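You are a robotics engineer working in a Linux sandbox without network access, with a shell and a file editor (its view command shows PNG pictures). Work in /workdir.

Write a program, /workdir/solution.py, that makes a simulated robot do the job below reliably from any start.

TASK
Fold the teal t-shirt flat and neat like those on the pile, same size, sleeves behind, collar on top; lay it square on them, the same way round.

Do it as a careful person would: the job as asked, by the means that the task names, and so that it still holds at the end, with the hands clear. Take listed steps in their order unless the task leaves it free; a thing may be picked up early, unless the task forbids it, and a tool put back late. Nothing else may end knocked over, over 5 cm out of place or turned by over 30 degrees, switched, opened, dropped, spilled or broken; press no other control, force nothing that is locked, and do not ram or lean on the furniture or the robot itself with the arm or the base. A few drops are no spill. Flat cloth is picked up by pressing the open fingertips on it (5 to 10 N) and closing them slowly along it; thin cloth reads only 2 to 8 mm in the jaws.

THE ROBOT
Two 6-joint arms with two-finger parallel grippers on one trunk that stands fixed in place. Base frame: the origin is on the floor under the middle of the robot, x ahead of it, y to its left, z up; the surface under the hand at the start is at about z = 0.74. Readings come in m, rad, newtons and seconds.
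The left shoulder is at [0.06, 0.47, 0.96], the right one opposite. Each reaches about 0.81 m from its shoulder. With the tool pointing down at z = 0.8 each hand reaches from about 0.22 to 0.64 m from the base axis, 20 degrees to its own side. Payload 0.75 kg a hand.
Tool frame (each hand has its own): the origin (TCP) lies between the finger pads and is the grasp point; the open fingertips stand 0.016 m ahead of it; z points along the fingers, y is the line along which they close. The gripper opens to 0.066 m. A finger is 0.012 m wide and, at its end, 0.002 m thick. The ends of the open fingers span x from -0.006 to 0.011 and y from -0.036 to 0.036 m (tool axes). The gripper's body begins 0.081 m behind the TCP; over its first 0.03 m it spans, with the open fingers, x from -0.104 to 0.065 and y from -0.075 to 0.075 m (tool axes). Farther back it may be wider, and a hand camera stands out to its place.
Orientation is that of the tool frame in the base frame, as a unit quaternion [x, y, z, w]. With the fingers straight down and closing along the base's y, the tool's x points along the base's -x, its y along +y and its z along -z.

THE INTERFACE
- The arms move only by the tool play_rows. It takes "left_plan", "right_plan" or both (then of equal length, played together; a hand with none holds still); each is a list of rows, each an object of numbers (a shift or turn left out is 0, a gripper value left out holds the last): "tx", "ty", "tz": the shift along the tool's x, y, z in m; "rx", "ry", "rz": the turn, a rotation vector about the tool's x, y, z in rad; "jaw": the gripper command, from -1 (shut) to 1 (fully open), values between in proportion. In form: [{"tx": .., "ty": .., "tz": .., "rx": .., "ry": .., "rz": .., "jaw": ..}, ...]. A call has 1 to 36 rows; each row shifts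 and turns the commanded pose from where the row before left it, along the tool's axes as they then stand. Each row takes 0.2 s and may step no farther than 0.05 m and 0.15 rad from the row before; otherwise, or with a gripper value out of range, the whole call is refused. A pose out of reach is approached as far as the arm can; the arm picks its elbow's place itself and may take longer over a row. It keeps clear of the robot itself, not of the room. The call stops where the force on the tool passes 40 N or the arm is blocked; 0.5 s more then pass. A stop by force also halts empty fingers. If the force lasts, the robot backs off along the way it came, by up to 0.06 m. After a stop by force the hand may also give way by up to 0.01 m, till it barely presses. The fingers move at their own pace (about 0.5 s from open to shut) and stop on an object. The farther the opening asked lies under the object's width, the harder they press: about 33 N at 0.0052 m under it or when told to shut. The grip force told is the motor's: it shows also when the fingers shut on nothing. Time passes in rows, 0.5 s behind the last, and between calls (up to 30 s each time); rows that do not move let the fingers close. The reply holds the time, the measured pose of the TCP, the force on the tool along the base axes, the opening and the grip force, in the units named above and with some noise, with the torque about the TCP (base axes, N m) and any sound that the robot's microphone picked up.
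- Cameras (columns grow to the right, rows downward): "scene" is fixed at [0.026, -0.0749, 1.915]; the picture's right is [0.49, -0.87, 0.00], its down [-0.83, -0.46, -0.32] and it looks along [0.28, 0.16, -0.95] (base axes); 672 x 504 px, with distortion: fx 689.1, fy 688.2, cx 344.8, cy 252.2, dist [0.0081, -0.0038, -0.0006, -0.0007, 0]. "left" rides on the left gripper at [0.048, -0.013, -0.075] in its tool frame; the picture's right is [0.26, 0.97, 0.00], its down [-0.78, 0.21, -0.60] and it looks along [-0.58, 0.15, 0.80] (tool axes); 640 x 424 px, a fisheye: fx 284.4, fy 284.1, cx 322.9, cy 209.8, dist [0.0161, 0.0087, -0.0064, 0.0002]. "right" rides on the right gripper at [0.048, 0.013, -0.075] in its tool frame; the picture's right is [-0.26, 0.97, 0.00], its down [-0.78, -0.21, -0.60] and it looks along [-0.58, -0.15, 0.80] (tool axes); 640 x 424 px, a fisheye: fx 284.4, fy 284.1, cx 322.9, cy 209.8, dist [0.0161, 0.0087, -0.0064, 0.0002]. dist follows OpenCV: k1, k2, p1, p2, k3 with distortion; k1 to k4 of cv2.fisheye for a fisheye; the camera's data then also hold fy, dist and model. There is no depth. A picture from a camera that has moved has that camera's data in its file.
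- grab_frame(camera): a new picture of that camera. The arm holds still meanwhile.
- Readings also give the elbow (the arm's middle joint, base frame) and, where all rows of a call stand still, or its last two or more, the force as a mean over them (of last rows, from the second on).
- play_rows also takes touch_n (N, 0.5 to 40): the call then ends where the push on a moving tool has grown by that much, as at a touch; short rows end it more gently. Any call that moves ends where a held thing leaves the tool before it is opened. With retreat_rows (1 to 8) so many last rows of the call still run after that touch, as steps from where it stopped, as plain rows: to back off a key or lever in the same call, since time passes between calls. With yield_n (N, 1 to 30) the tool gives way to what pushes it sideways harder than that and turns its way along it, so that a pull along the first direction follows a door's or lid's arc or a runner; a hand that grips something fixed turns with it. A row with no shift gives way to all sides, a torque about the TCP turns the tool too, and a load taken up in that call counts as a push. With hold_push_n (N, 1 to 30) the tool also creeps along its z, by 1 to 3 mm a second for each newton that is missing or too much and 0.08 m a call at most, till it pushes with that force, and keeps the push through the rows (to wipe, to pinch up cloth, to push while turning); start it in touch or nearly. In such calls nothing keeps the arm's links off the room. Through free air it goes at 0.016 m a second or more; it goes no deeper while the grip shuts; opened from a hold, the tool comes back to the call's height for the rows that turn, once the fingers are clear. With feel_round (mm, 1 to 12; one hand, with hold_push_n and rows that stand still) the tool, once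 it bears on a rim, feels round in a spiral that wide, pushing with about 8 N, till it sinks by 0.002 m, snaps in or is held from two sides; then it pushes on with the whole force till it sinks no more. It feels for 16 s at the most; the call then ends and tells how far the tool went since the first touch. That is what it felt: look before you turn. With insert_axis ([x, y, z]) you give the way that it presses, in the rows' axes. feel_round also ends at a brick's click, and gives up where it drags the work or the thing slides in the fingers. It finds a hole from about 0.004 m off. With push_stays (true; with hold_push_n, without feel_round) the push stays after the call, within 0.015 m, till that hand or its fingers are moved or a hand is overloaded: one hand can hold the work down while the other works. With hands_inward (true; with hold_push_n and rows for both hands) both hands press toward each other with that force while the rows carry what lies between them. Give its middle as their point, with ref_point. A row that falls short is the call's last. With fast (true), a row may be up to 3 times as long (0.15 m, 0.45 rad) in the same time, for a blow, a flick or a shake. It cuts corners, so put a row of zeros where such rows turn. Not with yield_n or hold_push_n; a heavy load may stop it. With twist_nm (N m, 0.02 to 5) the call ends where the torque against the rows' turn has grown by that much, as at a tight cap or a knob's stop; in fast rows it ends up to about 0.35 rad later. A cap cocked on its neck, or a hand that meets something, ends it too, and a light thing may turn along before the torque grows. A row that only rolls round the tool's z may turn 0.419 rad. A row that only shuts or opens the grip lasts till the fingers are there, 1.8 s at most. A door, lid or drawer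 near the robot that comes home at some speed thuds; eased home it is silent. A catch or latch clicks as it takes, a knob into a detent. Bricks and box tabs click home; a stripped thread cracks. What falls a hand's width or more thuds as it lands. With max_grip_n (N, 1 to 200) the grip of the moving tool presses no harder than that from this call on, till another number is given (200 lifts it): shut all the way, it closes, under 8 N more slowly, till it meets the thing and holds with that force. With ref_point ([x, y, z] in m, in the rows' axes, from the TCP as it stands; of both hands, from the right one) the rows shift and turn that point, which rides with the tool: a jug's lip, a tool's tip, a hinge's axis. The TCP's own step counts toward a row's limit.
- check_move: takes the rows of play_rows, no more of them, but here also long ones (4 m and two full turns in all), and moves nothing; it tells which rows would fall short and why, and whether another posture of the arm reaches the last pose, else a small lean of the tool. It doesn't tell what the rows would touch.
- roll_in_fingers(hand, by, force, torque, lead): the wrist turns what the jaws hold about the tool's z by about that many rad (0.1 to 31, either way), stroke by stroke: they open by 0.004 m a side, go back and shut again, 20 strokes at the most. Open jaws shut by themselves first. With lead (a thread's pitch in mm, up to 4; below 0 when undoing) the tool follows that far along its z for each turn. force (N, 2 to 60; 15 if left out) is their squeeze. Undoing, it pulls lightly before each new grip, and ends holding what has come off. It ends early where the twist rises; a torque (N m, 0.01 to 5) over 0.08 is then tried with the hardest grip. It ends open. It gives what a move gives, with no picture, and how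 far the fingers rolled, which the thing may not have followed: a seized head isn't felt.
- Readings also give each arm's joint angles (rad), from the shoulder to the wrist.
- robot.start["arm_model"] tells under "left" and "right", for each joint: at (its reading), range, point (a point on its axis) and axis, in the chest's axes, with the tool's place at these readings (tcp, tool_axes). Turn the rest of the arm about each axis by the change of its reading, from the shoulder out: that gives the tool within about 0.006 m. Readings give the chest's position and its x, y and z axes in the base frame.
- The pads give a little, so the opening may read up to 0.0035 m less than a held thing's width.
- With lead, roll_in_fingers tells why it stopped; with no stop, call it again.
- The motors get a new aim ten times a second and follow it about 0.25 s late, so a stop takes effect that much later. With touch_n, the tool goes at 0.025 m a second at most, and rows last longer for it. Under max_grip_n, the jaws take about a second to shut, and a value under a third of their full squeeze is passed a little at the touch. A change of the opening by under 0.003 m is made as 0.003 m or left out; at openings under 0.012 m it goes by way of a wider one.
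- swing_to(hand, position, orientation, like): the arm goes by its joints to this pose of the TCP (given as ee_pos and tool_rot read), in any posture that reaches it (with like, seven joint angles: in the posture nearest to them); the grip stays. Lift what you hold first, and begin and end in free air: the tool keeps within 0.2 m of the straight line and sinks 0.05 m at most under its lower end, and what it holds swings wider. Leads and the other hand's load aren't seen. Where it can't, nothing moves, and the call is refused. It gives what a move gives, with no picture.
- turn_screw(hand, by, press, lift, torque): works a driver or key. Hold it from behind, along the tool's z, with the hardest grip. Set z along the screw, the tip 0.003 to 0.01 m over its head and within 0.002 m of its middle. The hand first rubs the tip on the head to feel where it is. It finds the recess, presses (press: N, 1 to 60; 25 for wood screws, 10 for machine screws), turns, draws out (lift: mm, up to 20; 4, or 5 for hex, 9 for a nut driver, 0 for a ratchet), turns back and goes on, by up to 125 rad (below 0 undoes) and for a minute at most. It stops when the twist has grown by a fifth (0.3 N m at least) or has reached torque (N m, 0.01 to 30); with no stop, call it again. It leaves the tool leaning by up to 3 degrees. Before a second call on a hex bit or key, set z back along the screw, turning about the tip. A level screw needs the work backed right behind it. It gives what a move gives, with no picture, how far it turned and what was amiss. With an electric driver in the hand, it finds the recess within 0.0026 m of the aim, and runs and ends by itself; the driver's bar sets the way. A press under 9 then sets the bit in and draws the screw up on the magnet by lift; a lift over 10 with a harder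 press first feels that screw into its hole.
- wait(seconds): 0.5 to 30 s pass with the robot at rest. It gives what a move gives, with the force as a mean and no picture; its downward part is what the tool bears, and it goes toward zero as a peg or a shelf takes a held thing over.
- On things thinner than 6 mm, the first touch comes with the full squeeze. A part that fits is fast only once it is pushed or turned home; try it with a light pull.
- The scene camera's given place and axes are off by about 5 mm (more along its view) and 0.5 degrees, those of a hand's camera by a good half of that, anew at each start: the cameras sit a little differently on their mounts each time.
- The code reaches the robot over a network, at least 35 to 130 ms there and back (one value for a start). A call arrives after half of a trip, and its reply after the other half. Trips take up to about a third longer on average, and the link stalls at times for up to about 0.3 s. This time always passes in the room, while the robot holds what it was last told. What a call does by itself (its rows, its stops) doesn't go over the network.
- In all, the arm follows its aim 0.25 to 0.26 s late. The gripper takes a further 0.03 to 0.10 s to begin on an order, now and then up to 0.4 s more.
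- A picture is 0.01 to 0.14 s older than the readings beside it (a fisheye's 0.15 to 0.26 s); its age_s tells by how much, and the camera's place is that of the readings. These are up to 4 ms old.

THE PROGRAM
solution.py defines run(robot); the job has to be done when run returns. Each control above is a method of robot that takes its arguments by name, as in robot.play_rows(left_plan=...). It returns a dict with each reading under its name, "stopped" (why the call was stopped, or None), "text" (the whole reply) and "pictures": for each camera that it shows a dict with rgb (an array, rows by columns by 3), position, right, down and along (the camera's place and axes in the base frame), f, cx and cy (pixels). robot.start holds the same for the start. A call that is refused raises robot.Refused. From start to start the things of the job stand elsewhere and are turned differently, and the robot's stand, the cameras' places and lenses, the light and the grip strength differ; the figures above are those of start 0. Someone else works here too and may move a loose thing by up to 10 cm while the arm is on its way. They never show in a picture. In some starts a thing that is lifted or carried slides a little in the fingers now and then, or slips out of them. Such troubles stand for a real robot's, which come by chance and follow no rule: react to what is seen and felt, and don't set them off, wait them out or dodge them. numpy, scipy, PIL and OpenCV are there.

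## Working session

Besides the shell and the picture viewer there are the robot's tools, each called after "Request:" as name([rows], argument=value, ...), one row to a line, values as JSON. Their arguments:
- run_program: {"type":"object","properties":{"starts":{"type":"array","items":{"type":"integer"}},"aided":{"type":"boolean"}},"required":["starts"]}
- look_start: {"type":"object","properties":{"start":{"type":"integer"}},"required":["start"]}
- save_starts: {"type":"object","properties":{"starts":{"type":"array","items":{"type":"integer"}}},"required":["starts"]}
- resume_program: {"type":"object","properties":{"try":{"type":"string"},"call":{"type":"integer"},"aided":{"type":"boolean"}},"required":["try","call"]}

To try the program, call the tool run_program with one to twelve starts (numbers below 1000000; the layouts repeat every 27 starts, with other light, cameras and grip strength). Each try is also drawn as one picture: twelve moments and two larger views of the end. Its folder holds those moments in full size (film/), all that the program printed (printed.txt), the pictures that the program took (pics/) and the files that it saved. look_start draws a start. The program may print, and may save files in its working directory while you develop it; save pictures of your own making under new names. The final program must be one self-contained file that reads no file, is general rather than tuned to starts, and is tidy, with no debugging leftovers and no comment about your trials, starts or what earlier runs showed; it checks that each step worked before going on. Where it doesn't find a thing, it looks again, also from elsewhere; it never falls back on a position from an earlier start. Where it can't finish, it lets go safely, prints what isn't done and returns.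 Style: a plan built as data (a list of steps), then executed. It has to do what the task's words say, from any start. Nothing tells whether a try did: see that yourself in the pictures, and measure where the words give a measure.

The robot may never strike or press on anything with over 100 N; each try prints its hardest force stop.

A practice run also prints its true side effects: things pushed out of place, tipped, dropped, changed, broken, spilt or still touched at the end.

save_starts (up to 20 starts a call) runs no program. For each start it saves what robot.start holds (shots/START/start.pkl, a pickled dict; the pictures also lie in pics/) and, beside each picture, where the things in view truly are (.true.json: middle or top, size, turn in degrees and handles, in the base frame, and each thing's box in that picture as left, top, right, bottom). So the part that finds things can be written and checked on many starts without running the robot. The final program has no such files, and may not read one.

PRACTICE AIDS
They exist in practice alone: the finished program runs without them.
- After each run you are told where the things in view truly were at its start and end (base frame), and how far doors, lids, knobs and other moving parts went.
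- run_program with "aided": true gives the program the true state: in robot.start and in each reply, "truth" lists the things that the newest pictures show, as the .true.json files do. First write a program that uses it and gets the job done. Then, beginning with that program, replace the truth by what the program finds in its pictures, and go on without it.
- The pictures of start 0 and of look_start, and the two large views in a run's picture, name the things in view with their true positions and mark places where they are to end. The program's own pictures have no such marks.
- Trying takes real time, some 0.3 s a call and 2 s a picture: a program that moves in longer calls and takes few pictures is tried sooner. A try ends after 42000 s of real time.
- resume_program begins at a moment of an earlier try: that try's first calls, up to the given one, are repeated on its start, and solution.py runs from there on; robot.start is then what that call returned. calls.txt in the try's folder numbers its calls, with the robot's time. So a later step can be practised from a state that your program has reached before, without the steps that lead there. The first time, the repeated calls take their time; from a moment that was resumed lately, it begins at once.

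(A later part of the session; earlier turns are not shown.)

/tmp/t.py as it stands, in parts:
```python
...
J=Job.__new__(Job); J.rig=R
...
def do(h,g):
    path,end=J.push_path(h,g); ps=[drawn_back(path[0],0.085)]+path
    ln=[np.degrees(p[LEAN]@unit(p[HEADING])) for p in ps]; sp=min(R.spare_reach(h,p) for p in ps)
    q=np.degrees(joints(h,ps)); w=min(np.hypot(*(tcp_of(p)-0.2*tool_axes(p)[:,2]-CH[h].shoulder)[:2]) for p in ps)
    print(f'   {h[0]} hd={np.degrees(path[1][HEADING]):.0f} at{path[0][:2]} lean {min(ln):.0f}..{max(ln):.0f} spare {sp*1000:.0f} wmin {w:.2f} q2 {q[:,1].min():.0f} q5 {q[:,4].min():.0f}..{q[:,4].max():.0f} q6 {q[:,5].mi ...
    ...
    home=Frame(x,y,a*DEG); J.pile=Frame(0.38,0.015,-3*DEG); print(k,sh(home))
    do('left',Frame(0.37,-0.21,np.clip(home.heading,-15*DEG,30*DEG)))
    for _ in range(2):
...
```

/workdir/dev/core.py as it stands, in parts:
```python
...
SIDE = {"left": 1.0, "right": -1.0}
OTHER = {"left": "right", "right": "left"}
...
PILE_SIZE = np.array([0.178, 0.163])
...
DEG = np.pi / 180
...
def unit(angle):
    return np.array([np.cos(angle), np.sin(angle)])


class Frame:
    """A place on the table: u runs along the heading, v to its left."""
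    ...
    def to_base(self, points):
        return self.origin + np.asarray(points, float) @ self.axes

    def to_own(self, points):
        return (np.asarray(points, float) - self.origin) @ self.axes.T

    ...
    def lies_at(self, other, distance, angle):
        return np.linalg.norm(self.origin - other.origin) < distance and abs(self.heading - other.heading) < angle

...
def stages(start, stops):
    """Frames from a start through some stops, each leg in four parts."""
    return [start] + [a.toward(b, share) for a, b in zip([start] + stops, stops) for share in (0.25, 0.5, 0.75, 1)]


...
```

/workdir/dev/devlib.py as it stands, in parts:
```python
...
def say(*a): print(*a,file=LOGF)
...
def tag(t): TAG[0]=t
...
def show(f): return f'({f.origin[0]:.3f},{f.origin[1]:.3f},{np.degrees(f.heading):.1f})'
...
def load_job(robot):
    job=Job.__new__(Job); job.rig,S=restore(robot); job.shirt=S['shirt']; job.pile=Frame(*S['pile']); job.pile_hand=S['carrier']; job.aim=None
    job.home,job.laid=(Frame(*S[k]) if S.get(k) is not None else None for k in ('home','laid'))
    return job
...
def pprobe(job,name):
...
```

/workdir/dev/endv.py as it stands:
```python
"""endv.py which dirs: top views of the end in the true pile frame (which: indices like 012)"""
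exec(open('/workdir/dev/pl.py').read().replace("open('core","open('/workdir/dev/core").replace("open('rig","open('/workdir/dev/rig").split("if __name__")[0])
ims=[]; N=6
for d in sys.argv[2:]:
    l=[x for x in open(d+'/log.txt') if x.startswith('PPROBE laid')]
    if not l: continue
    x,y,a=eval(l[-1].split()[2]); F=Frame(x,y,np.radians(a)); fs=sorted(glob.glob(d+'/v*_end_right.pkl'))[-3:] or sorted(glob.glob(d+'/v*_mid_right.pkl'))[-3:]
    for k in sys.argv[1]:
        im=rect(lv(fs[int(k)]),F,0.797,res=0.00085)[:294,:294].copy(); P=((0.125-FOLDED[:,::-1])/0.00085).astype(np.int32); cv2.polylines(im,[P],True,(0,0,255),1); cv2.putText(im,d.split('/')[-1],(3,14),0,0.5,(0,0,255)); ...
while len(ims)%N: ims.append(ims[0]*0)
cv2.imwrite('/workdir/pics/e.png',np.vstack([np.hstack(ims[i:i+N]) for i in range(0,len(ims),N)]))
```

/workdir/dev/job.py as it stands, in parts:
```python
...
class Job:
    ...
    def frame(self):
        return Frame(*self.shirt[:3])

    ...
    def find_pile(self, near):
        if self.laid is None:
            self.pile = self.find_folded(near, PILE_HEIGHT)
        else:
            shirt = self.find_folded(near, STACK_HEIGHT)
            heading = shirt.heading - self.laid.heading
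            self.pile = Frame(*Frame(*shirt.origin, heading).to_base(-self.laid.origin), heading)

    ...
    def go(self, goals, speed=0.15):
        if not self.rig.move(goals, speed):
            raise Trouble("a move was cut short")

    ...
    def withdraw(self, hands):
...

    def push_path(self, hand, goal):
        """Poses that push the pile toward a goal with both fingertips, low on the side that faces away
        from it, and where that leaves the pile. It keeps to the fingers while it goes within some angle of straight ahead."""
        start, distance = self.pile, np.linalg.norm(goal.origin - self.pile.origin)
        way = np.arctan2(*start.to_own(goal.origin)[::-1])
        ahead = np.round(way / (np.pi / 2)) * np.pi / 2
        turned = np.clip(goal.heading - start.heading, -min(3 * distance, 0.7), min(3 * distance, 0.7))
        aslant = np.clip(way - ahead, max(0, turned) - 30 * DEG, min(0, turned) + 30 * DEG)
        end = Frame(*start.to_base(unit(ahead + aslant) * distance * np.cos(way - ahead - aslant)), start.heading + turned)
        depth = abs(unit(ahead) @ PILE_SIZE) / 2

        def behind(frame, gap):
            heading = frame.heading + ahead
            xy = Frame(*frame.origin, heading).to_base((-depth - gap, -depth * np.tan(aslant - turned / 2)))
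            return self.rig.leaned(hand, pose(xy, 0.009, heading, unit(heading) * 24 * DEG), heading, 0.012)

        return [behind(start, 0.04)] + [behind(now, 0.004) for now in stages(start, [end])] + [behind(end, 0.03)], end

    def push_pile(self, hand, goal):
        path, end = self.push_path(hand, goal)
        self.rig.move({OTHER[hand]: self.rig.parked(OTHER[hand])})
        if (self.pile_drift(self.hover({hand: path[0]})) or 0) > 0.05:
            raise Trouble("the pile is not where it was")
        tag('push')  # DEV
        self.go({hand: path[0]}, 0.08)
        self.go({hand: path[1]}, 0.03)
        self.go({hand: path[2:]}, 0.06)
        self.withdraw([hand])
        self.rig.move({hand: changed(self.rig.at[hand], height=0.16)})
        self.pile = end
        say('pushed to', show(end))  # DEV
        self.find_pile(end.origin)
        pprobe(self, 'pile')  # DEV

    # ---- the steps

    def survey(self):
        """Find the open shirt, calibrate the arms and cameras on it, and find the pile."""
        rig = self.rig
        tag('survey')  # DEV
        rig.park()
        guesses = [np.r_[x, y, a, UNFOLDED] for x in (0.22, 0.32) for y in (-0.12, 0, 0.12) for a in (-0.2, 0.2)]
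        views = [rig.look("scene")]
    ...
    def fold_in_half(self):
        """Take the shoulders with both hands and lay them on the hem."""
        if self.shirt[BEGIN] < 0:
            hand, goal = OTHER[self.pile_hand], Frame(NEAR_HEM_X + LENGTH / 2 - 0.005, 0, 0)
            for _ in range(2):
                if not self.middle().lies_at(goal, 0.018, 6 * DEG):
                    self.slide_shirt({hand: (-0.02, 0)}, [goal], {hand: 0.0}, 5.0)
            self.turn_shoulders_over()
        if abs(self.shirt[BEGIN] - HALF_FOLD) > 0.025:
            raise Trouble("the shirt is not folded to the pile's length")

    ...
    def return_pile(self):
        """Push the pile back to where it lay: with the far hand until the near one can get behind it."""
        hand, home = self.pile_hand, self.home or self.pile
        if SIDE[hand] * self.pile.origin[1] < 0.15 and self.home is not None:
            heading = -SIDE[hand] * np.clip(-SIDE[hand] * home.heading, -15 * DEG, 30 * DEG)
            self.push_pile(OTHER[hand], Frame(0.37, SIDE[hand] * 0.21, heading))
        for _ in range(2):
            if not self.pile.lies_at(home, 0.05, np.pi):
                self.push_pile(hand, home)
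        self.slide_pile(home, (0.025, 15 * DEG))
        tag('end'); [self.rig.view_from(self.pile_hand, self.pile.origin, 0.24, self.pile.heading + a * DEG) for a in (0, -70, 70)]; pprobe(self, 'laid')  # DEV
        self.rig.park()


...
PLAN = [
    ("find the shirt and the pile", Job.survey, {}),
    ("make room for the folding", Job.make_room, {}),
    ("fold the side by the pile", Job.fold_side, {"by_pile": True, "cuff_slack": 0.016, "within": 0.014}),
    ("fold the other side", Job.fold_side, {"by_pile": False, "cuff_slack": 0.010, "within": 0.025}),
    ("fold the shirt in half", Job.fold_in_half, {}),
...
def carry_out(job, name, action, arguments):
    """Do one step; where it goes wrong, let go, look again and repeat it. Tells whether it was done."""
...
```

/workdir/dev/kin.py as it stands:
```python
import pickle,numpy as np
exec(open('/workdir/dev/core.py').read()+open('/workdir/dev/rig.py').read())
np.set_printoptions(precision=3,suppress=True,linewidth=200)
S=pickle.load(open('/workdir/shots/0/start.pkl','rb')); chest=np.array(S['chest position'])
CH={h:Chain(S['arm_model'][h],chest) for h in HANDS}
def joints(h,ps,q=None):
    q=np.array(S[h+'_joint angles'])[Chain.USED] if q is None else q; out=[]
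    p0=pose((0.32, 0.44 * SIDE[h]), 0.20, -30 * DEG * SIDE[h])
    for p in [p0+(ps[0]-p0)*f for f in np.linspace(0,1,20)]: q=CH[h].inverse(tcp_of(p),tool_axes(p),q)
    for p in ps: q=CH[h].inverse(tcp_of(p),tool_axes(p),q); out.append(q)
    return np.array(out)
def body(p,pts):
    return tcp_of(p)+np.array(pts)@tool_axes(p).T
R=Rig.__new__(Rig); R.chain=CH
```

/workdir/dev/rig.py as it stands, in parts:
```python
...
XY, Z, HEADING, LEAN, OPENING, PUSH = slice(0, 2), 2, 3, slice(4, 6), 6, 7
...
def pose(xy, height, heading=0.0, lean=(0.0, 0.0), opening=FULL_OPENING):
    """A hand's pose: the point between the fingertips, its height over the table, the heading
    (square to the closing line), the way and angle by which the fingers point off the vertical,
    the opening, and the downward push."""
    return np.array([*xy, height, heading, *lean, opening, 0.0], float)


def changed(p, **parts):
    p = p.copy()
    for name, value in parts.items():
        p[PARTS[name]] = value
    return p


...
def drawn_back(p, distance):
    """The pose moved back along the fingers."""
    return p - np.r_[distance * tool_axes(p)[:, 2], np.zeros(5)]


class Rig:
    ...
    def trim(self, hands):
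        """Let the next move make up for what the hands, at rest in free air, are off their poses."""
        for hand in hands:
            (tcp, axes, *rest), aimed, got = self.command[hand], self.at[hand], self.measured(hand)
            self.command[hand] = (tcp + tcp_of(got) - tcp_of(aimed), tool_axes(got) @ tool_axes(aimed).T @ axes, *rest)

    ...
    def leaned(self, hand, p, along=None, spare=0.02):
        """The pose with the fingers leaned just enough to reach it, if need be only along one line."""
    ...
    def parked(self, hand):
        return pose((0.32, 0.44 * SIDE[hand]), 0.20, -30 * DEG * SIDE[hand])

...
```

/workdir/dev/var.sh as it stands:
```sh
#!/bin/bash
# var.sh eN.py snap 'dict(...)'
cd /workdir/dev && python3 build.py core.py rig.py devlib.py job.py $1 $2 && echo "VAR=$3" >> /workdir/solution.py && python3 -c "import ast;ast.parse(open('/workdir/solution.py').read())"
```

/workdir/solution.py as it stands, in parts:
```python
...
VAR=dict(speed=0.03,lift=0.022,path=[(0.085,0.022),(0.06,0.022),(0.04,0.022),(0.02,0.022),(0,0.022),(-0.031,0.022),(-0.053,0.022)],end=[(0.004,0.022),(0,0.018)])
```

```bash
cd /workdir/dev && python3 - <<'EOF'
s=open('job.py').read()
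def rep(a,b,n=1):
    global s
    assert s.count(a)==n,(a,s.count(a))
    s=s.replace(a,b)
rep('''            heading = frame.heading + ahead
            xy = Frame(*frame.origin, heading).to_base((-depth - gap, -depth * np.tan(aslant - turned / 2)))
            return self.rig.leaned(hand, pose(xy, 0.009, heading, unit(heading) * 24 * DEG), heading, 0.012)
''','''            facing = Frame(*frame.origin, frame.heading + ahead)
            p = pose(facing.to_base((-depth - gap, -depth * np.tan(aslant - turned / 2))), 0.009,
                     frame.heading - SIDE[hand] * abs(np.sin(ahead)) * np.pi / 2, facing.axes[0] * 24 * DEG)
            return self.rig.leaned(hand, p, facing.heading, 0.012)
''')
rep("behind(now, 0.004)","behind(now, 0.006)")
open('job.py','w').write(s)
EOF
sed -i 's/Frame(0.37,-0.21,np.clip(home.heading,-15\*DEG,30\*DEG))/Frame(0.35,-0.205,np.clip(home.heading,-12*DEG,30*DEG))/' /tmp/t.py; python3 /tmp/t.py
```

```text
0 (0.454,-0.296,13)
   l hd=-93 at[0.405 0.135] lean 24..24 spare 29 wmin 0.41 q2 23 q5 35..46 q6 -86..-20 -> (0.350,-0.205,13)
   r hd=103 at[ 0.277 -0.097] lean -24..-24 spare 74 wmin 0.44 q2 38 q5 61..88 q6 -42..-30 -> (0.444,-0.306,13)
      res 14 0
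1 (0.444,-0.388,-32)
   l hd=-93 at[0.387 0.136] lean 24..33 spare 13 wmin 0.39 q2 21 q5 33..58 q6 -87..-55 -> (0.350,-0.205,-12)
   r hd=78 at[ 0.346 -0.08 ] lean -24..-24 spare 4 wmin 0.43 q2 36 q5 66..112 q6 -21..-16 -> (0.344,-0.384,-32)
   r hd=-32 at[ 0.207 -0.36 ] lean 24..24 spare 354 wmin 0.17 q2 -12 q5 24..50 q6 129..155 -> (0.444,-0.388,-32)
      res 0 0
2 (0.537,-0.288,-21)
   l hd=-93 at[0.387 0.136] lean 24..33 spare 13 wmin 0.39 q2 21 q5 33..58 q6 -87..-55 -> (0.350,-0.205,-12)
   r hd=-12 at[ 0.226 -0.167] lean 24..24 spare 193 wmin 0.33 q2 12 q5 33..51 q6 93..123 -> (0.537,-0.288,-21)
      res 0 0
3 (0.387,-0.222,-2)
   l hd=-93 at[0.394 0.136] lean 24..26 spare 16 wmin 0.40 q2 22 q5 34..52 q6 -87..-42 -> (0.350,-0.205,-2)
      res 41 0
5 (0.369,-0.343,22)
   l hd=-93 at[0.412 0.135] lean 24..24 spare 36 wmin 0.42 q2 24 q5 33..45 q6 -86..-6 -> (0.350,-0.205,22)
   r hd=112 at[ 0.324 -0.085] lean -24..-24 spare 57 wmin 0.40 q2 32 q5 53..89 q6 -44..-41 -> (0.369,-0.343,22)
      res 0 0
6 (0.392,-0.375,31)
   l hd=-93 at[0.406 0.135] lean 24..24 spare 26 wmin 0.41 q2 23 q5 32..45 q6 -86..6 -> (0.380,-0.205,30)
   r hd=120 at[ 0.354 -0.079] lean -24..-24 spare 53 wmin 0.38 q2 30 q5 48..87 q6 -53..-50 -> (0.392,-0.375,31)
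      res 0 0
7 (0.403,-0.478,33)
   l hd=-93 at[0.406 0.135] lean 24..24 spare 26 wmin 0.41 q2 23 q5 32..45 q6 -86..6 -> (0.380,-0.205,30)
   r hd=120 at[ 0.355 -0.079] lean -24..-24 spare 53 wmin 0.32 q2 24 q5 36..87 q6 -56..-50 -> (0.403,-0.478,33)
      res 0 0
8 (0.386,-0.332,-16)
   l hd=-93 at[0.387 0.136] lean 24..33 spare 13 wmin 0.39 q2 21 q5 33..58 q6 -87..-55 -> (0.350,-0.205,-12)
   r hd=78 at[ 0.333 -0.077] lean -24..-24 spare 8 wmin 0.46 q2 40 q5 69..109 q6 -23..-18 -> (0.382,-0.333,-16)
      res 4 0
9 (0.568,-0.242,29)
   l hd=-93 at[0.407 0.135] lean 24..24 spare 27 wmin 0.41 q2 24 q5 32..45 q6 -86..5 -> (0.376,-0.205,29)
   r hd=29 at[ 0.238 -0.223] lean 24..24 spare 207 wmin 0.20 q2 -8 q5 8..24 q6 12..129 -> (0.569,-0.209,29)
      res 33 0
10 (0.412,-0.413,-11)
   l hd=-93 at[0.387 0.136] lean 24..32 spare 13 wmin 0.40 q2 21 q5 33..57 q6 -87..-54 -> (0.350,-0.205,-11)
   r hd=79 at[ 0.331 -0.078] lean -24..-24 spare 10 wmin 0.42 q2 35 q5 61..108 q6 -32..-18 -> (0.412,-0.413,-11)
      res 0 0
12 (0.509,-0.287,-31)
   l hd=-93 at[0.387 0.136] lean 24..33 spare 13 wmin 0.39 q2 21 q5 33..58 q6 -87..-55 -> (0.350,-0.205,-12)
   r hd=-12 at[ 0.226 -0.169] lean 24..24 spare 185 wmin 0.33 q2 12 q5 35..51 q6 103..123 -> (0.509,-0.287,-31)
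      res 0 0
13 (0.508,-0.481,5)
   l hd=-93 at[0.399 0.136] lean 24..24 spare 21 wmin 0.41 q2 23 q5 35..50 q6 -87..-32 -> (0.350,-0.205,5)
   r hd=95 at[ 0.302 -0.087] lean -24..-24 spare 46 wmin 0.42 q2 35 q5 54..95 q6 -53..-27 -> (0.508,-0.481,5)
      res 0 0
14 (0.507,-0.236,23)
   l hd=-93 at[0.411 0.135] lean 24..24 spare 35 wmin 0.42 q2 24 q5 33..45 q6 -86..-4 -> (0.353,-0.205,23)
   r hd=23 at[ 0.214 -0.208] lean 24..24 spare 255 wmin 0.22 q2 -5 q5 10..31 q6 54..125 -> (0.508,-0.224,23)
      res 12 0
15 (0.449,-0.253,-8)
   l hd=-93 at[0.39  0.136] lean 24..29 spare 13 wmin 0.40 q2 21 q5 34..54 q6 -87..-51 -> (0.350,-0.205,-8)
   r hd=-8 at[ 0.226 -0.159] lean 24..24 spare 253 wmin 0.33 q2 12 q5 28..50 q6 102..120 -> (0.449,-0.253,-8)
      res 0 0
16 (0.426,-0.334,26)
   l hd=-93 at[0.409 0.135] lean 24..24 spare 31 wmin 0.41 q2 24 q5 32..45 q6 -86..-0 -> (0.365,-0.206,26)
   r hd=116 at[ 0.312 -0.097] lean -24..-24 spare 79 wmin 0.41 q2 34 q5 53..84 q6 -51..-42 -> (0.426,-0.334,26)
      res 0 0
17 (0.451,-0.363,-11)
   l hd=-93 at[0.387 0.136] lean 24..32 spare 13 wmin 0.40 q2 21 q5 33..57 q6 -87..-54 -> (0.350,-0.205,-11)
   r hd=79 at[ 0.327 -0.077] lean -24..-24 spare 12 wmin 0.43 q2 37 q5 64..107 q6 -30..-18 -> (0.409,-0.377,-11)
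      res 44 0
18 (0.328,-0.321,7)
   l hd=-93 at[0.4   0.136] lean 24..24 spare 23 wmin 0.41 q2 23 q5 35..48 q6 -87..-29 -> (0.350,-0.205,7)
   r hd=97 at[ 0.361 -0.081] lean -24..-24 spare 16 wmin 0.42 q2 35 q5 61..102 q6 -37..-34 -> (0.328,-0.321,7)
      res 0 0
19 (0.351,-0.272,4)
   l hd=-93 at[0.398 0.136] lean 24..24 spare 20 wmin 0.40 q2 22 q5 35..50 q6 -87..-33 -> (0.350,-0.205,4)
   r hd=94 at[ 0.346 -0.083] lean -24..-24 spare 22 wmin 0.47 q2 41 q5 68..101 q6 -33..-31 -> (0.351,-0.272,4)
      res 0 0
21 (0.457,-0.418,-27)
   l hd=-93 at[0.387 0.136] lean 24..33 spare 13 wmin 0.39 q2 21 q5 33..58 q6 -87..-55 -> (0.350,-0.205,-12)
   r hd=78 at[ 0.342 -0.079] lean -24..-24 spare 5 wmin 0.41 q2 34 q5 62..111 q6 -22..-19 -> (0.361,-0.423,-27)
   r hd=-27 at[ 0.223 -0.41 ] lean 24..24 spare 368 wmin 0.13 q2 -23 q5 18..46 q6 117..165 -> (0.457,-0.418,-27)
      res 0 0
22 (0.404,-0.407,40)
   l hd=-93 at[0.406 0.135] lean 24..24 spare 26 wmin 0.41 q2 23 q5 32..45 q6 -86..6 -> (0.380,-0.205,30)
   r hd=120 at[ 0.352 -0.081] lean -24..-24 spare 55 wmin 0.35 q2 27 q5 40..87 q6 -58..-49 -> (0.415,-0.405,40)
      res 11 0
23 (0.351,-0.440,17)
   l hd=-93 at[0.408 0.135] lean 24..24 spare 33 wmin 0.41 q2 24 q5 34..45 q6 -86..-14 -> (0.350,-0.205,17)
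   r hd=107 at[ 0.338 -0.082] lean -24..-24 spare 41 wmin 0.33 q2 25 q5 45..93 q6 -43..-39 -> (0.351,-0.440,17)
      res 0 0
24 (0.421,-0.265,9)
   l hd=-93 at[0.402 0.136] lean 24..24 spare 25 wmin 0.41 q2 23 q5 35..47 q6 -87..-26 -> (0.350,-0.205,9)
   r hd=99 at[ 0.285 -0.092] lean -24..-24 spare 62 wmin 0.45 q2 39 q5 65..91 q6 -35..-28 -> (0.407,-0.276,9)
      res 17 0
26 (0.340,-0.521,-10)
   l hd=-93 at[0.388 0.136] lean 24..30 spare 12 wmin 0.40 q2 21 q5 33..56 q6 -87..-53 -> (0.350,-0.205,-10)
   r hd=80 at[ 0.36  -0.083] lean -24..-24 spare 1 wmin 0.32 q2 24 q5 46..113 q6 -35..-22 -> (0.340,-0.521,-10)
      res 0 0
```

```bash
cd /workdir/dev && python3 - <<'EOF'
s=open('job.py').read()
i=s.index('    def push_path('); j=s.index('    # ---- the steps')
s=s[:i]+'''    def push_path(self, hand, goal):
        """Poses that push the pile outward by its side, low down, and where that leaves it. It keeps to
        the two fingertips while it goes within 30 degrees of straight ahead."""
        side, start = SIDE[self.pile_hand], self.pile
        u, v = start.to_own(goal.origin)
        way, distance, depth = np.arctan2(-side * u, side * v), np.hypot(u, v), PILE_SIZE[1] / 2
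        turned = np.clip(goal.heading - start.heading, -min(3 * distance, 0.7), min(3 * distance, 0.7))
        aslant = np.clip(way, max(0, turned) - 30 * DEG, min(0, turned) + 30 * DEG)
        distance = min(distance * np.cos(way - aslant), side * v / np.cos(aslant) + 0.01)
        end = Frame(*start.to_base(unit(side * np.pi / 2 + aslant) * distance), start.heading + turned)

        def behind(frame, gap):
            facing = Frame(*frame.origin, frame.heading + side * np.pi / 2)
            p = pose(facing.to_base((-depth - gap, -depth * np.tan(aslant - turned / 2))), 0.009,
                     frame.heading - SIDE[hand] * np.pi / 2, facing.axes[0] * 24 * DEG)
            return self.rig.leaned(hand, p, facing.heading, 0.012)

        return [behind(start, 0.035)] + [behind(now, 0.006) for now in stages(start, [end])] + [behind(end, 0.03)], end

    def push_pile(self, hand, goal):
        path, end = self.push_path(hand, goal)
        self.go({OTHER[hand]: self.rig.parked(OTHER[hand])})
        self.go({hand: self.rig.leaned(hand, changed(path[0], height=0.1), path[0][HEADING])})
        self.rig.trim([hand])
        tag('push')  # DEV
        self.go({hand: path[0]}, 0.08)
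        self.go({hand: path[1]}, 0.03)
        self.go({hand: path[2:]}, 0.06)
        self.withdraw([hand])
        self.pile = end
        say('pushed to', show(end))  # DEV
        self.find_pile(end.origin)
        pprobe(self, 'pile')  # DEV

'''+s[j:]
a='''            heading = -SIDE[hand] * np.clip(-SIDE[hand] * home.heading, -15 * DEG, 30 * DEG)
            self.push_pile(OTHER[hand], Frame(0.37, SIDE[hand] * 0.21, heading))
        for _ in range(2):
            if not self.pile.lies_at(home, 0.05, np.pi):
                self.push_pile(hand, home)
'''
b='''            heading = -SIDE[hand] * np.clip(-SIDE[hand] * home.heading, -10 * DEG, 25 * DEG)
            self.push_pile(OTHER[hand], Frame(0.355, SIDE[hand] * 0.21, heading))
        if SIDE[hand] * self.pile.to_own(home.origin)[1] > 0.06:
            self.push_pile(hand, home)
'''
assert a in s; s=s.replace(a,b)
open('job.py','w').write(s)
EOF
python3 - <<'EOF'
s=open('/tmp/t.py').read()
s=s.replace("J.rig=R","J.rig=R; J.pile_hand='right'").replace("Frame(0.35,-0.205,np.clip(home.heading,-12*DEG,30*DEG))","Frame(0.355,-0.21,np.clip(home.heading,-10*DEG,25*DEG))")
s=s.replace("""    for _ in range(2):
        if not J.pile.lies_at(home,0.05,np.pi): do('right',home)""","    if -J.pile.to_own(home.origin)[1]>0.06: do('right',home)")
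s=s.replace("drawn_back(path[0],0.085)","R.leaned(h,changed(path[0],height=0.1),path[0][HEADING])")
open('/tmp/t.py','w').write(s)
EOF
python3 /tmp/t.py | grep -v '^   l'
cat > e33.py <<'EOF'


V={}
def run(robot):
    job=load_job(robot)
    if VAR.get('home'): job.home=Frame(*VAR['home'][:2],VAR['home'][2]*DEG)
    for name,action,kw in PLAN[VAR.get('first',7):VAR.get('last',99)]:
        if not carry_out(job,name,action,kw): break
EOF
./var.sh e33.py ../runs/049_start8/snap_fetch_pile.pkl "dict(home=(0.444,-0.388,-32))"
```

```text
0 (0.454,-0.296,13)
   r hd=103 at[ 0.283 -0.107] lean -24..-24 spare 104 wmin 0.44 q2 35 q5 61..84 q6 -42..-30 -> (0.444,-0.305,13)
      res 14 0
1 (0.444,-0.388,-32)
   r hd=80 at[ 0.348 -0.09 ] lean -24..-24 spare 41 wmin 0.44 q2 37 q5 67..98 q6 -23..-17 -> (0.349,-0.381,-32)
      res 95 0
2 (0.537,-0.288,-21)
      res 198 11
3 (0.387,-0.222,-2)
      res 34 0
5 (0.369,-0.343,22)
   r hd=112 at[ 0.333 -0.093] lean -24..-24 spare 79 wmin 0.40 q2 32 q5 53..85 q6 -45..-42 -> (0.369,-0.343,22)
      res 0 0
6 (0.392,-0.375,31)
   r hd=115 at[ 0.334 -0.094] lean -24..-24 spare 83 wmin 0.37 q2 29 q5 46..83 q6 -51..-44 -> (0.392,-0.375,31)
      res 0 0
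7 (0.403,-0.478,33)
   r hd=115 at[ 0.338 -0.092] lean -24..-24 spare 80 wmin 0.31 q2 23 q5 35..84 q6 -55..-44 -> (0.403,-0.478,33)
      res 0 0
8 (0.386,-0.332,-16)
   r hd=80 at[ 0.334 -0.088] lean -24..-24 spare 46 wmin 0.46 q2 40 q5 69..97 q6 -24..-19 -> (0.385,-0.332,-16)
      res 1 0
9 (0.568,-0.242,29)
   r hd=115 at[ 0.272 -0.123] lean -24..-24 spare 136 wmin 0.43 q2 30 q5 54..77 q6 -53..-37 -> (0.479,-0.293,29)
      res 103 0
10 (0.412,-0.413,-11)
   r hd=80 at[ 0.336 -0.088] lean -24..-24 spare 45 wmin 0.42 q2 35 q5 61..97 q6 -32..-20 -> (0.412,-0.413,-11)
      res 0 0
12 (0.509,-0.287,-31)
      res 172 21
13 (0.508,-0.481,5)
   r hd=95 at[ 0.308 -0.097] lean -24..-24 spare 77 wmin 0.42 q2 35 q5 54..89 q6 -53..-28 -> (0.508,-0.481,5)
      res 0 0
14 (0.507,-0.236,23)
   r hd=113 at[ 0.266 -0.121] lean -24..-24 spare 134 wmin 0.43 q2 30 q5 58..78 q6 -45..-35 -> (0.440,-0.274,23)
      res 77 0
15 (0.449,-0.253,-8)
      res 103 0
16 (0.426,-0.334,26)
   r hd=115 at[ 0.308 -0.106] lean -24..-24 spare 106 wmin 0.41 q2 33 q5 52..80 q6 -50..-41 -> (0.426,-0.334,26)
      res 0 0
17 (0.451,-0.363,-11)
   r hd=80 at[ 0.33  -0.087] lean -24..-24 spare 47 wmin 0.44 q2 38 q5 65..97 q6 -29..-19 -> (0.408,-0.364,-11)
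      res 43 0
18 (0.328,-0.321,7)
   r hd=97 at[ 0.371 -0.091] lean -24..-24 spare 41 wmin 0.43 q2 36 q5 61..94 q6 -38..-34 -> (0.328,-0.321,7)
      res 0 0
19 (0.351,-0.272,4)
   r hd=94 at[ 0.358 -0.093] lean -24..-24 spare 48 wmin 0.47 q2 42 q5 69..94 q6 -35..-32 -> (0.351,-0.272,4)
      res 0 0
21 (0.457,-0.418,-27)
   r hd=80 at[ 0.344 -0.09 ] lean -24..-24 spare 42 wmin 0.42 q2 35 q5 64..98 q6 -22..-20 -> (0.366,-0.412,-27)
      res 92 0
22 (0.404,-0.407,40)
   r hd=115 at[ 0.338 -0.092] lean -24..-24 spare 80 wmin 0.33 q2 25 q5 38..84 q6 -55..-44 -> (0.404,-0.407,40)
      res 0 0
23 (0.351,-0.440,17)
   r hd=107 at[ 0.346 -0.091] lean -24..-24 spare 65 wmin 0.34 q2 25 q5 45..88 q6 -43..-40 -> (0.351,-0.440,17)
      res 0 0
24 (0.421,-0.265,9)
   r hd=99 at[ 0.29  -0.102] lean -24..-24 spare 93 wmin 0.45 q2 37 q5 65..86 q6 -35..-29 -> (0.408,-0.275,9)
      res 17 0
26 (0.340,-0.521,-10)
   r hd=80 at[ 0.365 -0.093] lean -24..-24 spare 33 wmin 0.32 q2 24 q5 47..100 q6 -35..-23 -> (0.340,-0.521,-10)
      res 0 0
```

Request:
resume_program(try="049_start8", call=249, aided=true)

```text
start 8: the program ran to its end; ended at 503 s after 96 calls; force stops 0; side effects: club pile was pushed out of place; club pile was pushed out of place; picture: runs/054_start8/film.png
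truly, at the start (base frame, m): teal t-shirt middle [0.388, 0.059, 0.742], its own corners (two of the hem, then the upper outer ends) [[0.201, -0.069, 0.742], [0.211, 0.2, 0.745], [0.483, 0.265, 0.743], [0.468, -0.153, 0.743]], the middle of its top edge [0.548, 0.053, 0.742], 100% lying open; folded teal t-shirt middle [0.386, -0.332, 0.77], turned -106.0 degrees; folded teal t-shirt middle [0.381, -0.347, 0.75], turned -109.0 degrees
truly, at the end (base frame, m): teal t-shirt middle [0.434, -0.376, 0.792], its own corners (two of the hem, then the upper outer ends) [[0.517, -0.355, 0.79], [0.485, -0.438, 0.793], [0.436, -0.452, 0.791], [0.478, -0.399, 0.786]], the middle of its top edge [0.511, -0.415, 0.783], 30% lying open; folded teal t-shirt middle [0.433, -0.376, 0.77], turned -114.0 degrees; folded teal t-shirt middle [0.436, -0.328, 0.75], turned -104.0 degrees
```

```bash
cd /workdir/runs && d=$(ls -d 0*/ | tail -1); echo $d; grep -E '^(=====|PPROBE|TROUB|laid|trailing|push|folded|disc|shove|     \|)' $d/log.txt | cut -c1-170; python3 ../dev/endv.py 012 $d
```

```text
054_start8/
===== lay it on the pile 0
disc [ 0.005 -0.006]
PPROBE held (0.372,0.033,-5.0) low(-2,-13,-3) (83,55,9) (87,-35,13) (49,-66,11) (64,-1,5) (102,-2,3) (21,0,27) top 79
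trailing [(38, 94), (38, 90)]
PPROBE held (0.372,0.033,-5.0) low(-2,-13,-3) (72,58,10) (78,-32,14) (39,-65,11) (55,0,5) (92,1,5) (6,1,20) top 60
trailing [(39, 96), (38, 88)]
trailing [(38, 96), (31, 90)]
PPROBE held (0.372,0.033,-5.0) low(-2,-13,-3) (64,57,10) (70,-34,15) (31,-67,10) (47,0,7) (82,0,7) (-3,0,13) top 38
===== have it lie square 0
folded (0.378,0.021,-6.1)
laid (0.004,-0.006,-0.7) [0.188 0.185]
PPROBE laid (0.372,0.033,-5.0) low(-2,-13,-3) (62,59,10) (70,-32,13) (31,-65,11) (45,2,6) (82,2,6) (-4,1,13) top 38
===== put the pile back in its place 0
push     t=425/322 l xy=[0.38  0.145] h=7.5 a=[-95.  -2. -24.] d=[-0.9  0.6 -1.5] F=[-1.0, 0.8, 2.6] w=63.7 g=0
push     t=426/330 l xy=[0.381 0.116] h=8.3 a=[-95.  -2. -24.] d=[ 2.   0.5 -0.7] F=[-5.1, 4.0, 2.8] w=63.7 g=0
push     t=431/376 l xy=[ 0.37  -0.099] h=4.2 a=[-100.   -4.  -23.] d=[-0.1  0.9 -4.8] F=[-0.9, 0.7, -3.5] w=63.7 g=0
pushed to (0.355,-0.210,-10.0)
folded (0.362,-0.199,-16.5)
PPROBE pile (0.357,-0.190,-15.0) low(1,-5,1) (63,57,10) (69,-32,13) (31,-64,11) (46,1,6) (83,2,6) (-4,0,13) top 38
push     t=448/393 r xy=[ 0.36  -0.071] h=10.4 a=[ 74.  -7. -23.] d=[ 0.2 -0.1  1.4] F=[-5.4, -7.6, 2.8] w=65.7 g=0
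push     t=449/399 r xy=[ 0.352 -0.099] h=9.0 a=[ 74.  -7. -23.] d=[ 0.   0.1 -0. ] F=[7.1, 9.5, -3.3] w=65.7 g=0
push     t=454/435 r xy=[ 0.382 -0.258] h=18.1 a=[ 58. -13. -21.] d=[-2.   2.7  9.1] F=[-11.0, -8.2, 20.1] w=65.7 g=0
pushed to (0.353,-0.372,-32.0)
folded (0.344,-0.341,-41.4)
PPROBE pile (0.340,-0.327,-39.0) low(-16,50,10) (67,53,9) (71,-34,13) (33,-68,11) (48,-1,6) (85,-2,5) (0,0,13) top 38
disc [ 0.004 -0.02 ]
shove    t=476/525 r xy=[ 0.441 -0.381] h=47.2 a=[-21.  -1.   0.] d=[-2.8  6.9 -0.7] F=[-7.4, 0.9, 11.2] w=65.7 g=0
shove    t=477/546 r xy=[ 0.445 -0.386] h=48.1 a=[-21.  -0.  -0.] d=[1.3 2.5 0.2] F=[1.7, 1.4, 6.5] w=65.7 g=0
folded (0.437,-0.390,-27.1)
PPROBE pile (0.433,-0.376,-24.0) low(-16,45,10) (68,53,10) (72,-35,13) (33,-68,11) (50,-2,6) (87,-3,3) (0,0,12) top 39
PPROBE laid (0.433,-0.376,-24.0) low(-16,45,10) (68,53,10) (72,-35,13) (33,-68,11) (50,-2,6) (87,-3,3) (0,0,12) top 39
```

```bash
cd /workdir/dev && python3 - <<'EOF'
s=open('job.py').read()
def rep(a,b,n=1):
    global s
    assert s.count(a)==n,(a,s.count(a))
    s=s.replace(a,b)
rep("-depth * np.tan(aslant - turned / 2))), 0.009,","-depth * np.tan(aslant - turned / 2))), V.get('tip', 0.0),")
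rep("""        self.go({hand: path[0]}, 0.08)
        self.go({hand: path[1]}, 0.03)
""","""        self.go({hand: changed(path[0], height=0.012)}, 0.08)
        self.go({hand: path[0]}, 0.02)
        self.go({hand: path[1]}, 0.03)
""")
open('job.py','w').write(s)
s=open('e33.py').read()
s=s.replace("    job=load_job(robot)\n","    job=load_job(robot); V.update(VAR)\n")
open('e33.py','w').write(s)
EOF
./var.sh e33.py ../runs/049_start8/snap_fetch_pile.pkl "dict(home=(0.444,-0.388,-32),tip=0.0)"; ls ../runs | tail -3
```

```text
052_start8
053_start8
054_start8
```

Request:
resume_program(try="049_start8", call=249, aided=true)

```text
start 8: the program ran to its end; ended at 506 s after 98 calls; force stops 0; side effects: club pile was pushed out of place; picture: runs/055_start8/film.png
truly, at the start (base frame, m): teal t-shirt middle [0.388, 0.059, 0.742], its own corners (two of the hem, then the upper outer ends) [[0.201, -0.069, 0.742], [0.211, 0.2, 0.745], [0.483, 0.265, 0.743], [0.468, -0.153, 0.743]], the middle of its top edge [0.548, 0.053, 0.742], 100% lying open; folded teal t-shirt middle [0.386, -0.332, 0.77], turned -106.0 degrees; folded teal t-shirt middle [0.381, -0.347, 0.75], turned -109.0 degrees
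truly, at the end (base frame, m): teal t-shirt middle [0.43, -0.378, 0.792], its own corners (two of the hem, then the upper outer ends) [[0.52, -0.363, 0.79], [0.463, -0.448, 0.793], [0.415, -0.453, 0.791], [0.478, -0.406, 0.786]], the middle of its top edge [0.505, -0.424, 0.779], 31% lying open; folded teal t-shirt middle [0.424, -0.38, 0.77], turned -124.0 degrees; folded teal t-shirt middle [0.421, -0.379, 0.75], turned -122.0 degrees
```

```bash
cd /workdir/runs && d=$(ls -d 0*/ | tail -1); echo $d; grep -E '^(=====|PPROBE|TROUB|laid|trailing|push|folded|disc|shove|     \|)' $d/log.txt | cut -c1-170; python3 ../dev/endv.py 012 054_start8 $d
```

```text
055_start8/
===== lay it on the pile 0
disc [ 0.004 -0.004]
PPROBE held (0.372,0.033,-5.0) low(-2,-13,-3) (83,57,11) (87,-37,14) (49,-68,10) (63,0,5) (103,-2,1) (21,0,26) top 78
trailing [(39, 94), (36, 90)]
PPROBE held (0.372,0.033,-5.0) low(-2,-13,-3) (70,61,11) (78,-34,15) (39,-66,10) (54,1,5) (92,1,3) (6,1,20) top 59
trailing [(39, 97), (38, 89)]
trailing [(38, 98), (31, 92)]
PPROBE held (0.372,0.033,-5.0) low(-2,-13,-3) (63,61,11) (69,-37,16) (32,-67,9) (47,1,6) (83,0,7) (-3,0,13) top 37
===== have it lie square 0
folded (0.379,0.020,-7.5)
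laid (0.005,-0.007,-2.2) [0.19  0.186]
PPROBE laid (0.372,0.033,-5.0) low(-2,-13,-3) (63,61,10) (70,-35,15) (32,-66,11) (47,1,6) (84,2,5) (-3,1,13) top 38
===== put the pile back in its place 0
push     t=425/276 l xy=[0.38  0.145] h=9.3 a=[-95.  -3. -24.] d=[-1.3  1.4 -2.7] F=[-1.0, 1.1, 2.3] w=66.0 g=0
push     t=426/277 l xy=[0.381 0.145] h=-0.6 a=[-95.  -2. -24.] d=[-0.8  0.9 -0.6] F=[-1.1, 1.2, 3.5] w=65.7 g=0
push     t=428/283 l xy=[0.381 0.116] h=-0.1 a=[-95.  -2. -24.] d=[ 1.9  0.8 -0.1] F=[-3.9, 2.8, 1.7] w=66.0 g=0
push     t=432/322 l xy=[ 0.374 -0.099] h=-1.4 a=[-99.  -4. -24.] d=[ 4.3  0.7 -1.4] F=[0.0, -0.9, 1.5] w=66.0 g=0
pushed to (0.355,-0.210,-10.0)
folded (0.355,-0.200,-19.9)
PPROBE pile (0.350,-0.189,-16.0) low(1,-7,0) (64,58,10) (69,-35,15) (31,-66,11) (46,0,5) (83,1,5) (-3,1,13) top 37
push     t=449/336 r xy=[ 0.356 -0.069] h=12.0 a=[ 72.  -7. -23.] d=[ 1.5  1.7 -0. ] F=[-3.8, -6.9, 1.5] w=66.0 g=0
push     t=450/337 r xy=[ 0.358 -0.067] h=2.7 a=[ 72.  -7. -23.] d=[3.  3.4 2.7] F=[-2.3, -3.3, 2.1] w=66.0 g=0
push     t=452/341 r xy=[ 0.349 -0.097] h=-1.8 a=[ 72.  -7. -23.] d=[ 3.5  0.6 -1.8] F=[5.7, 9.5, -2.7] w=66.0 g=0
push     t=456/374 r xy=[ 0.379 -0.251] h=-0.5 a=[ 58. -13. -20.] d=[ 3.4  2.5 -0.5] F=[-3.7, -3.9, 2.1] w=66.0 g=0
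pushed to (0.346,-0.367,-32.0)
folded (0.311,-0.340,-38.8)
PPROBE pile (0.307,-0.329,-38.0) low(-3,1,2) (64,59,10) (69,-35,15) (32,-67,11) (46,0,5) (83,1,5) (-3,1,13) top 37
disc [ 0.004 -0.019]
shove    t=480/483 r xy=[ 0.441 -0.381] h=45.3 a=[-21.  -1.   0.] d=[-2.6  7.2 -2.5] F=[-8.2, 1.1, 11.6] w=65.3 g=0
shove    t=481/507 r xy=[ 0.446 -0.385] h=46.9 a=[-22.  -0.   0.] d=[ 1.7  2.6 -0.9] F=[3.3, 1.4, 6.6] w=65.7 g=0
folded (0.433,-0.395,-35.2)
PPROBE pile (0.424,-0.380,-34.0) low(-3,0,2) (70,67,10) (70,-34,13) (33,-65,11) (59,8,6) (91,8,-1) (3,5,12) top 40
PPROBE laid (0.424,-0.380,-34.0) low(-3,0,2) (70,67,10) (70,-34,13) (33,-65,11) (59,8,6) (91,8,-1) (3,5,12) top 40
```

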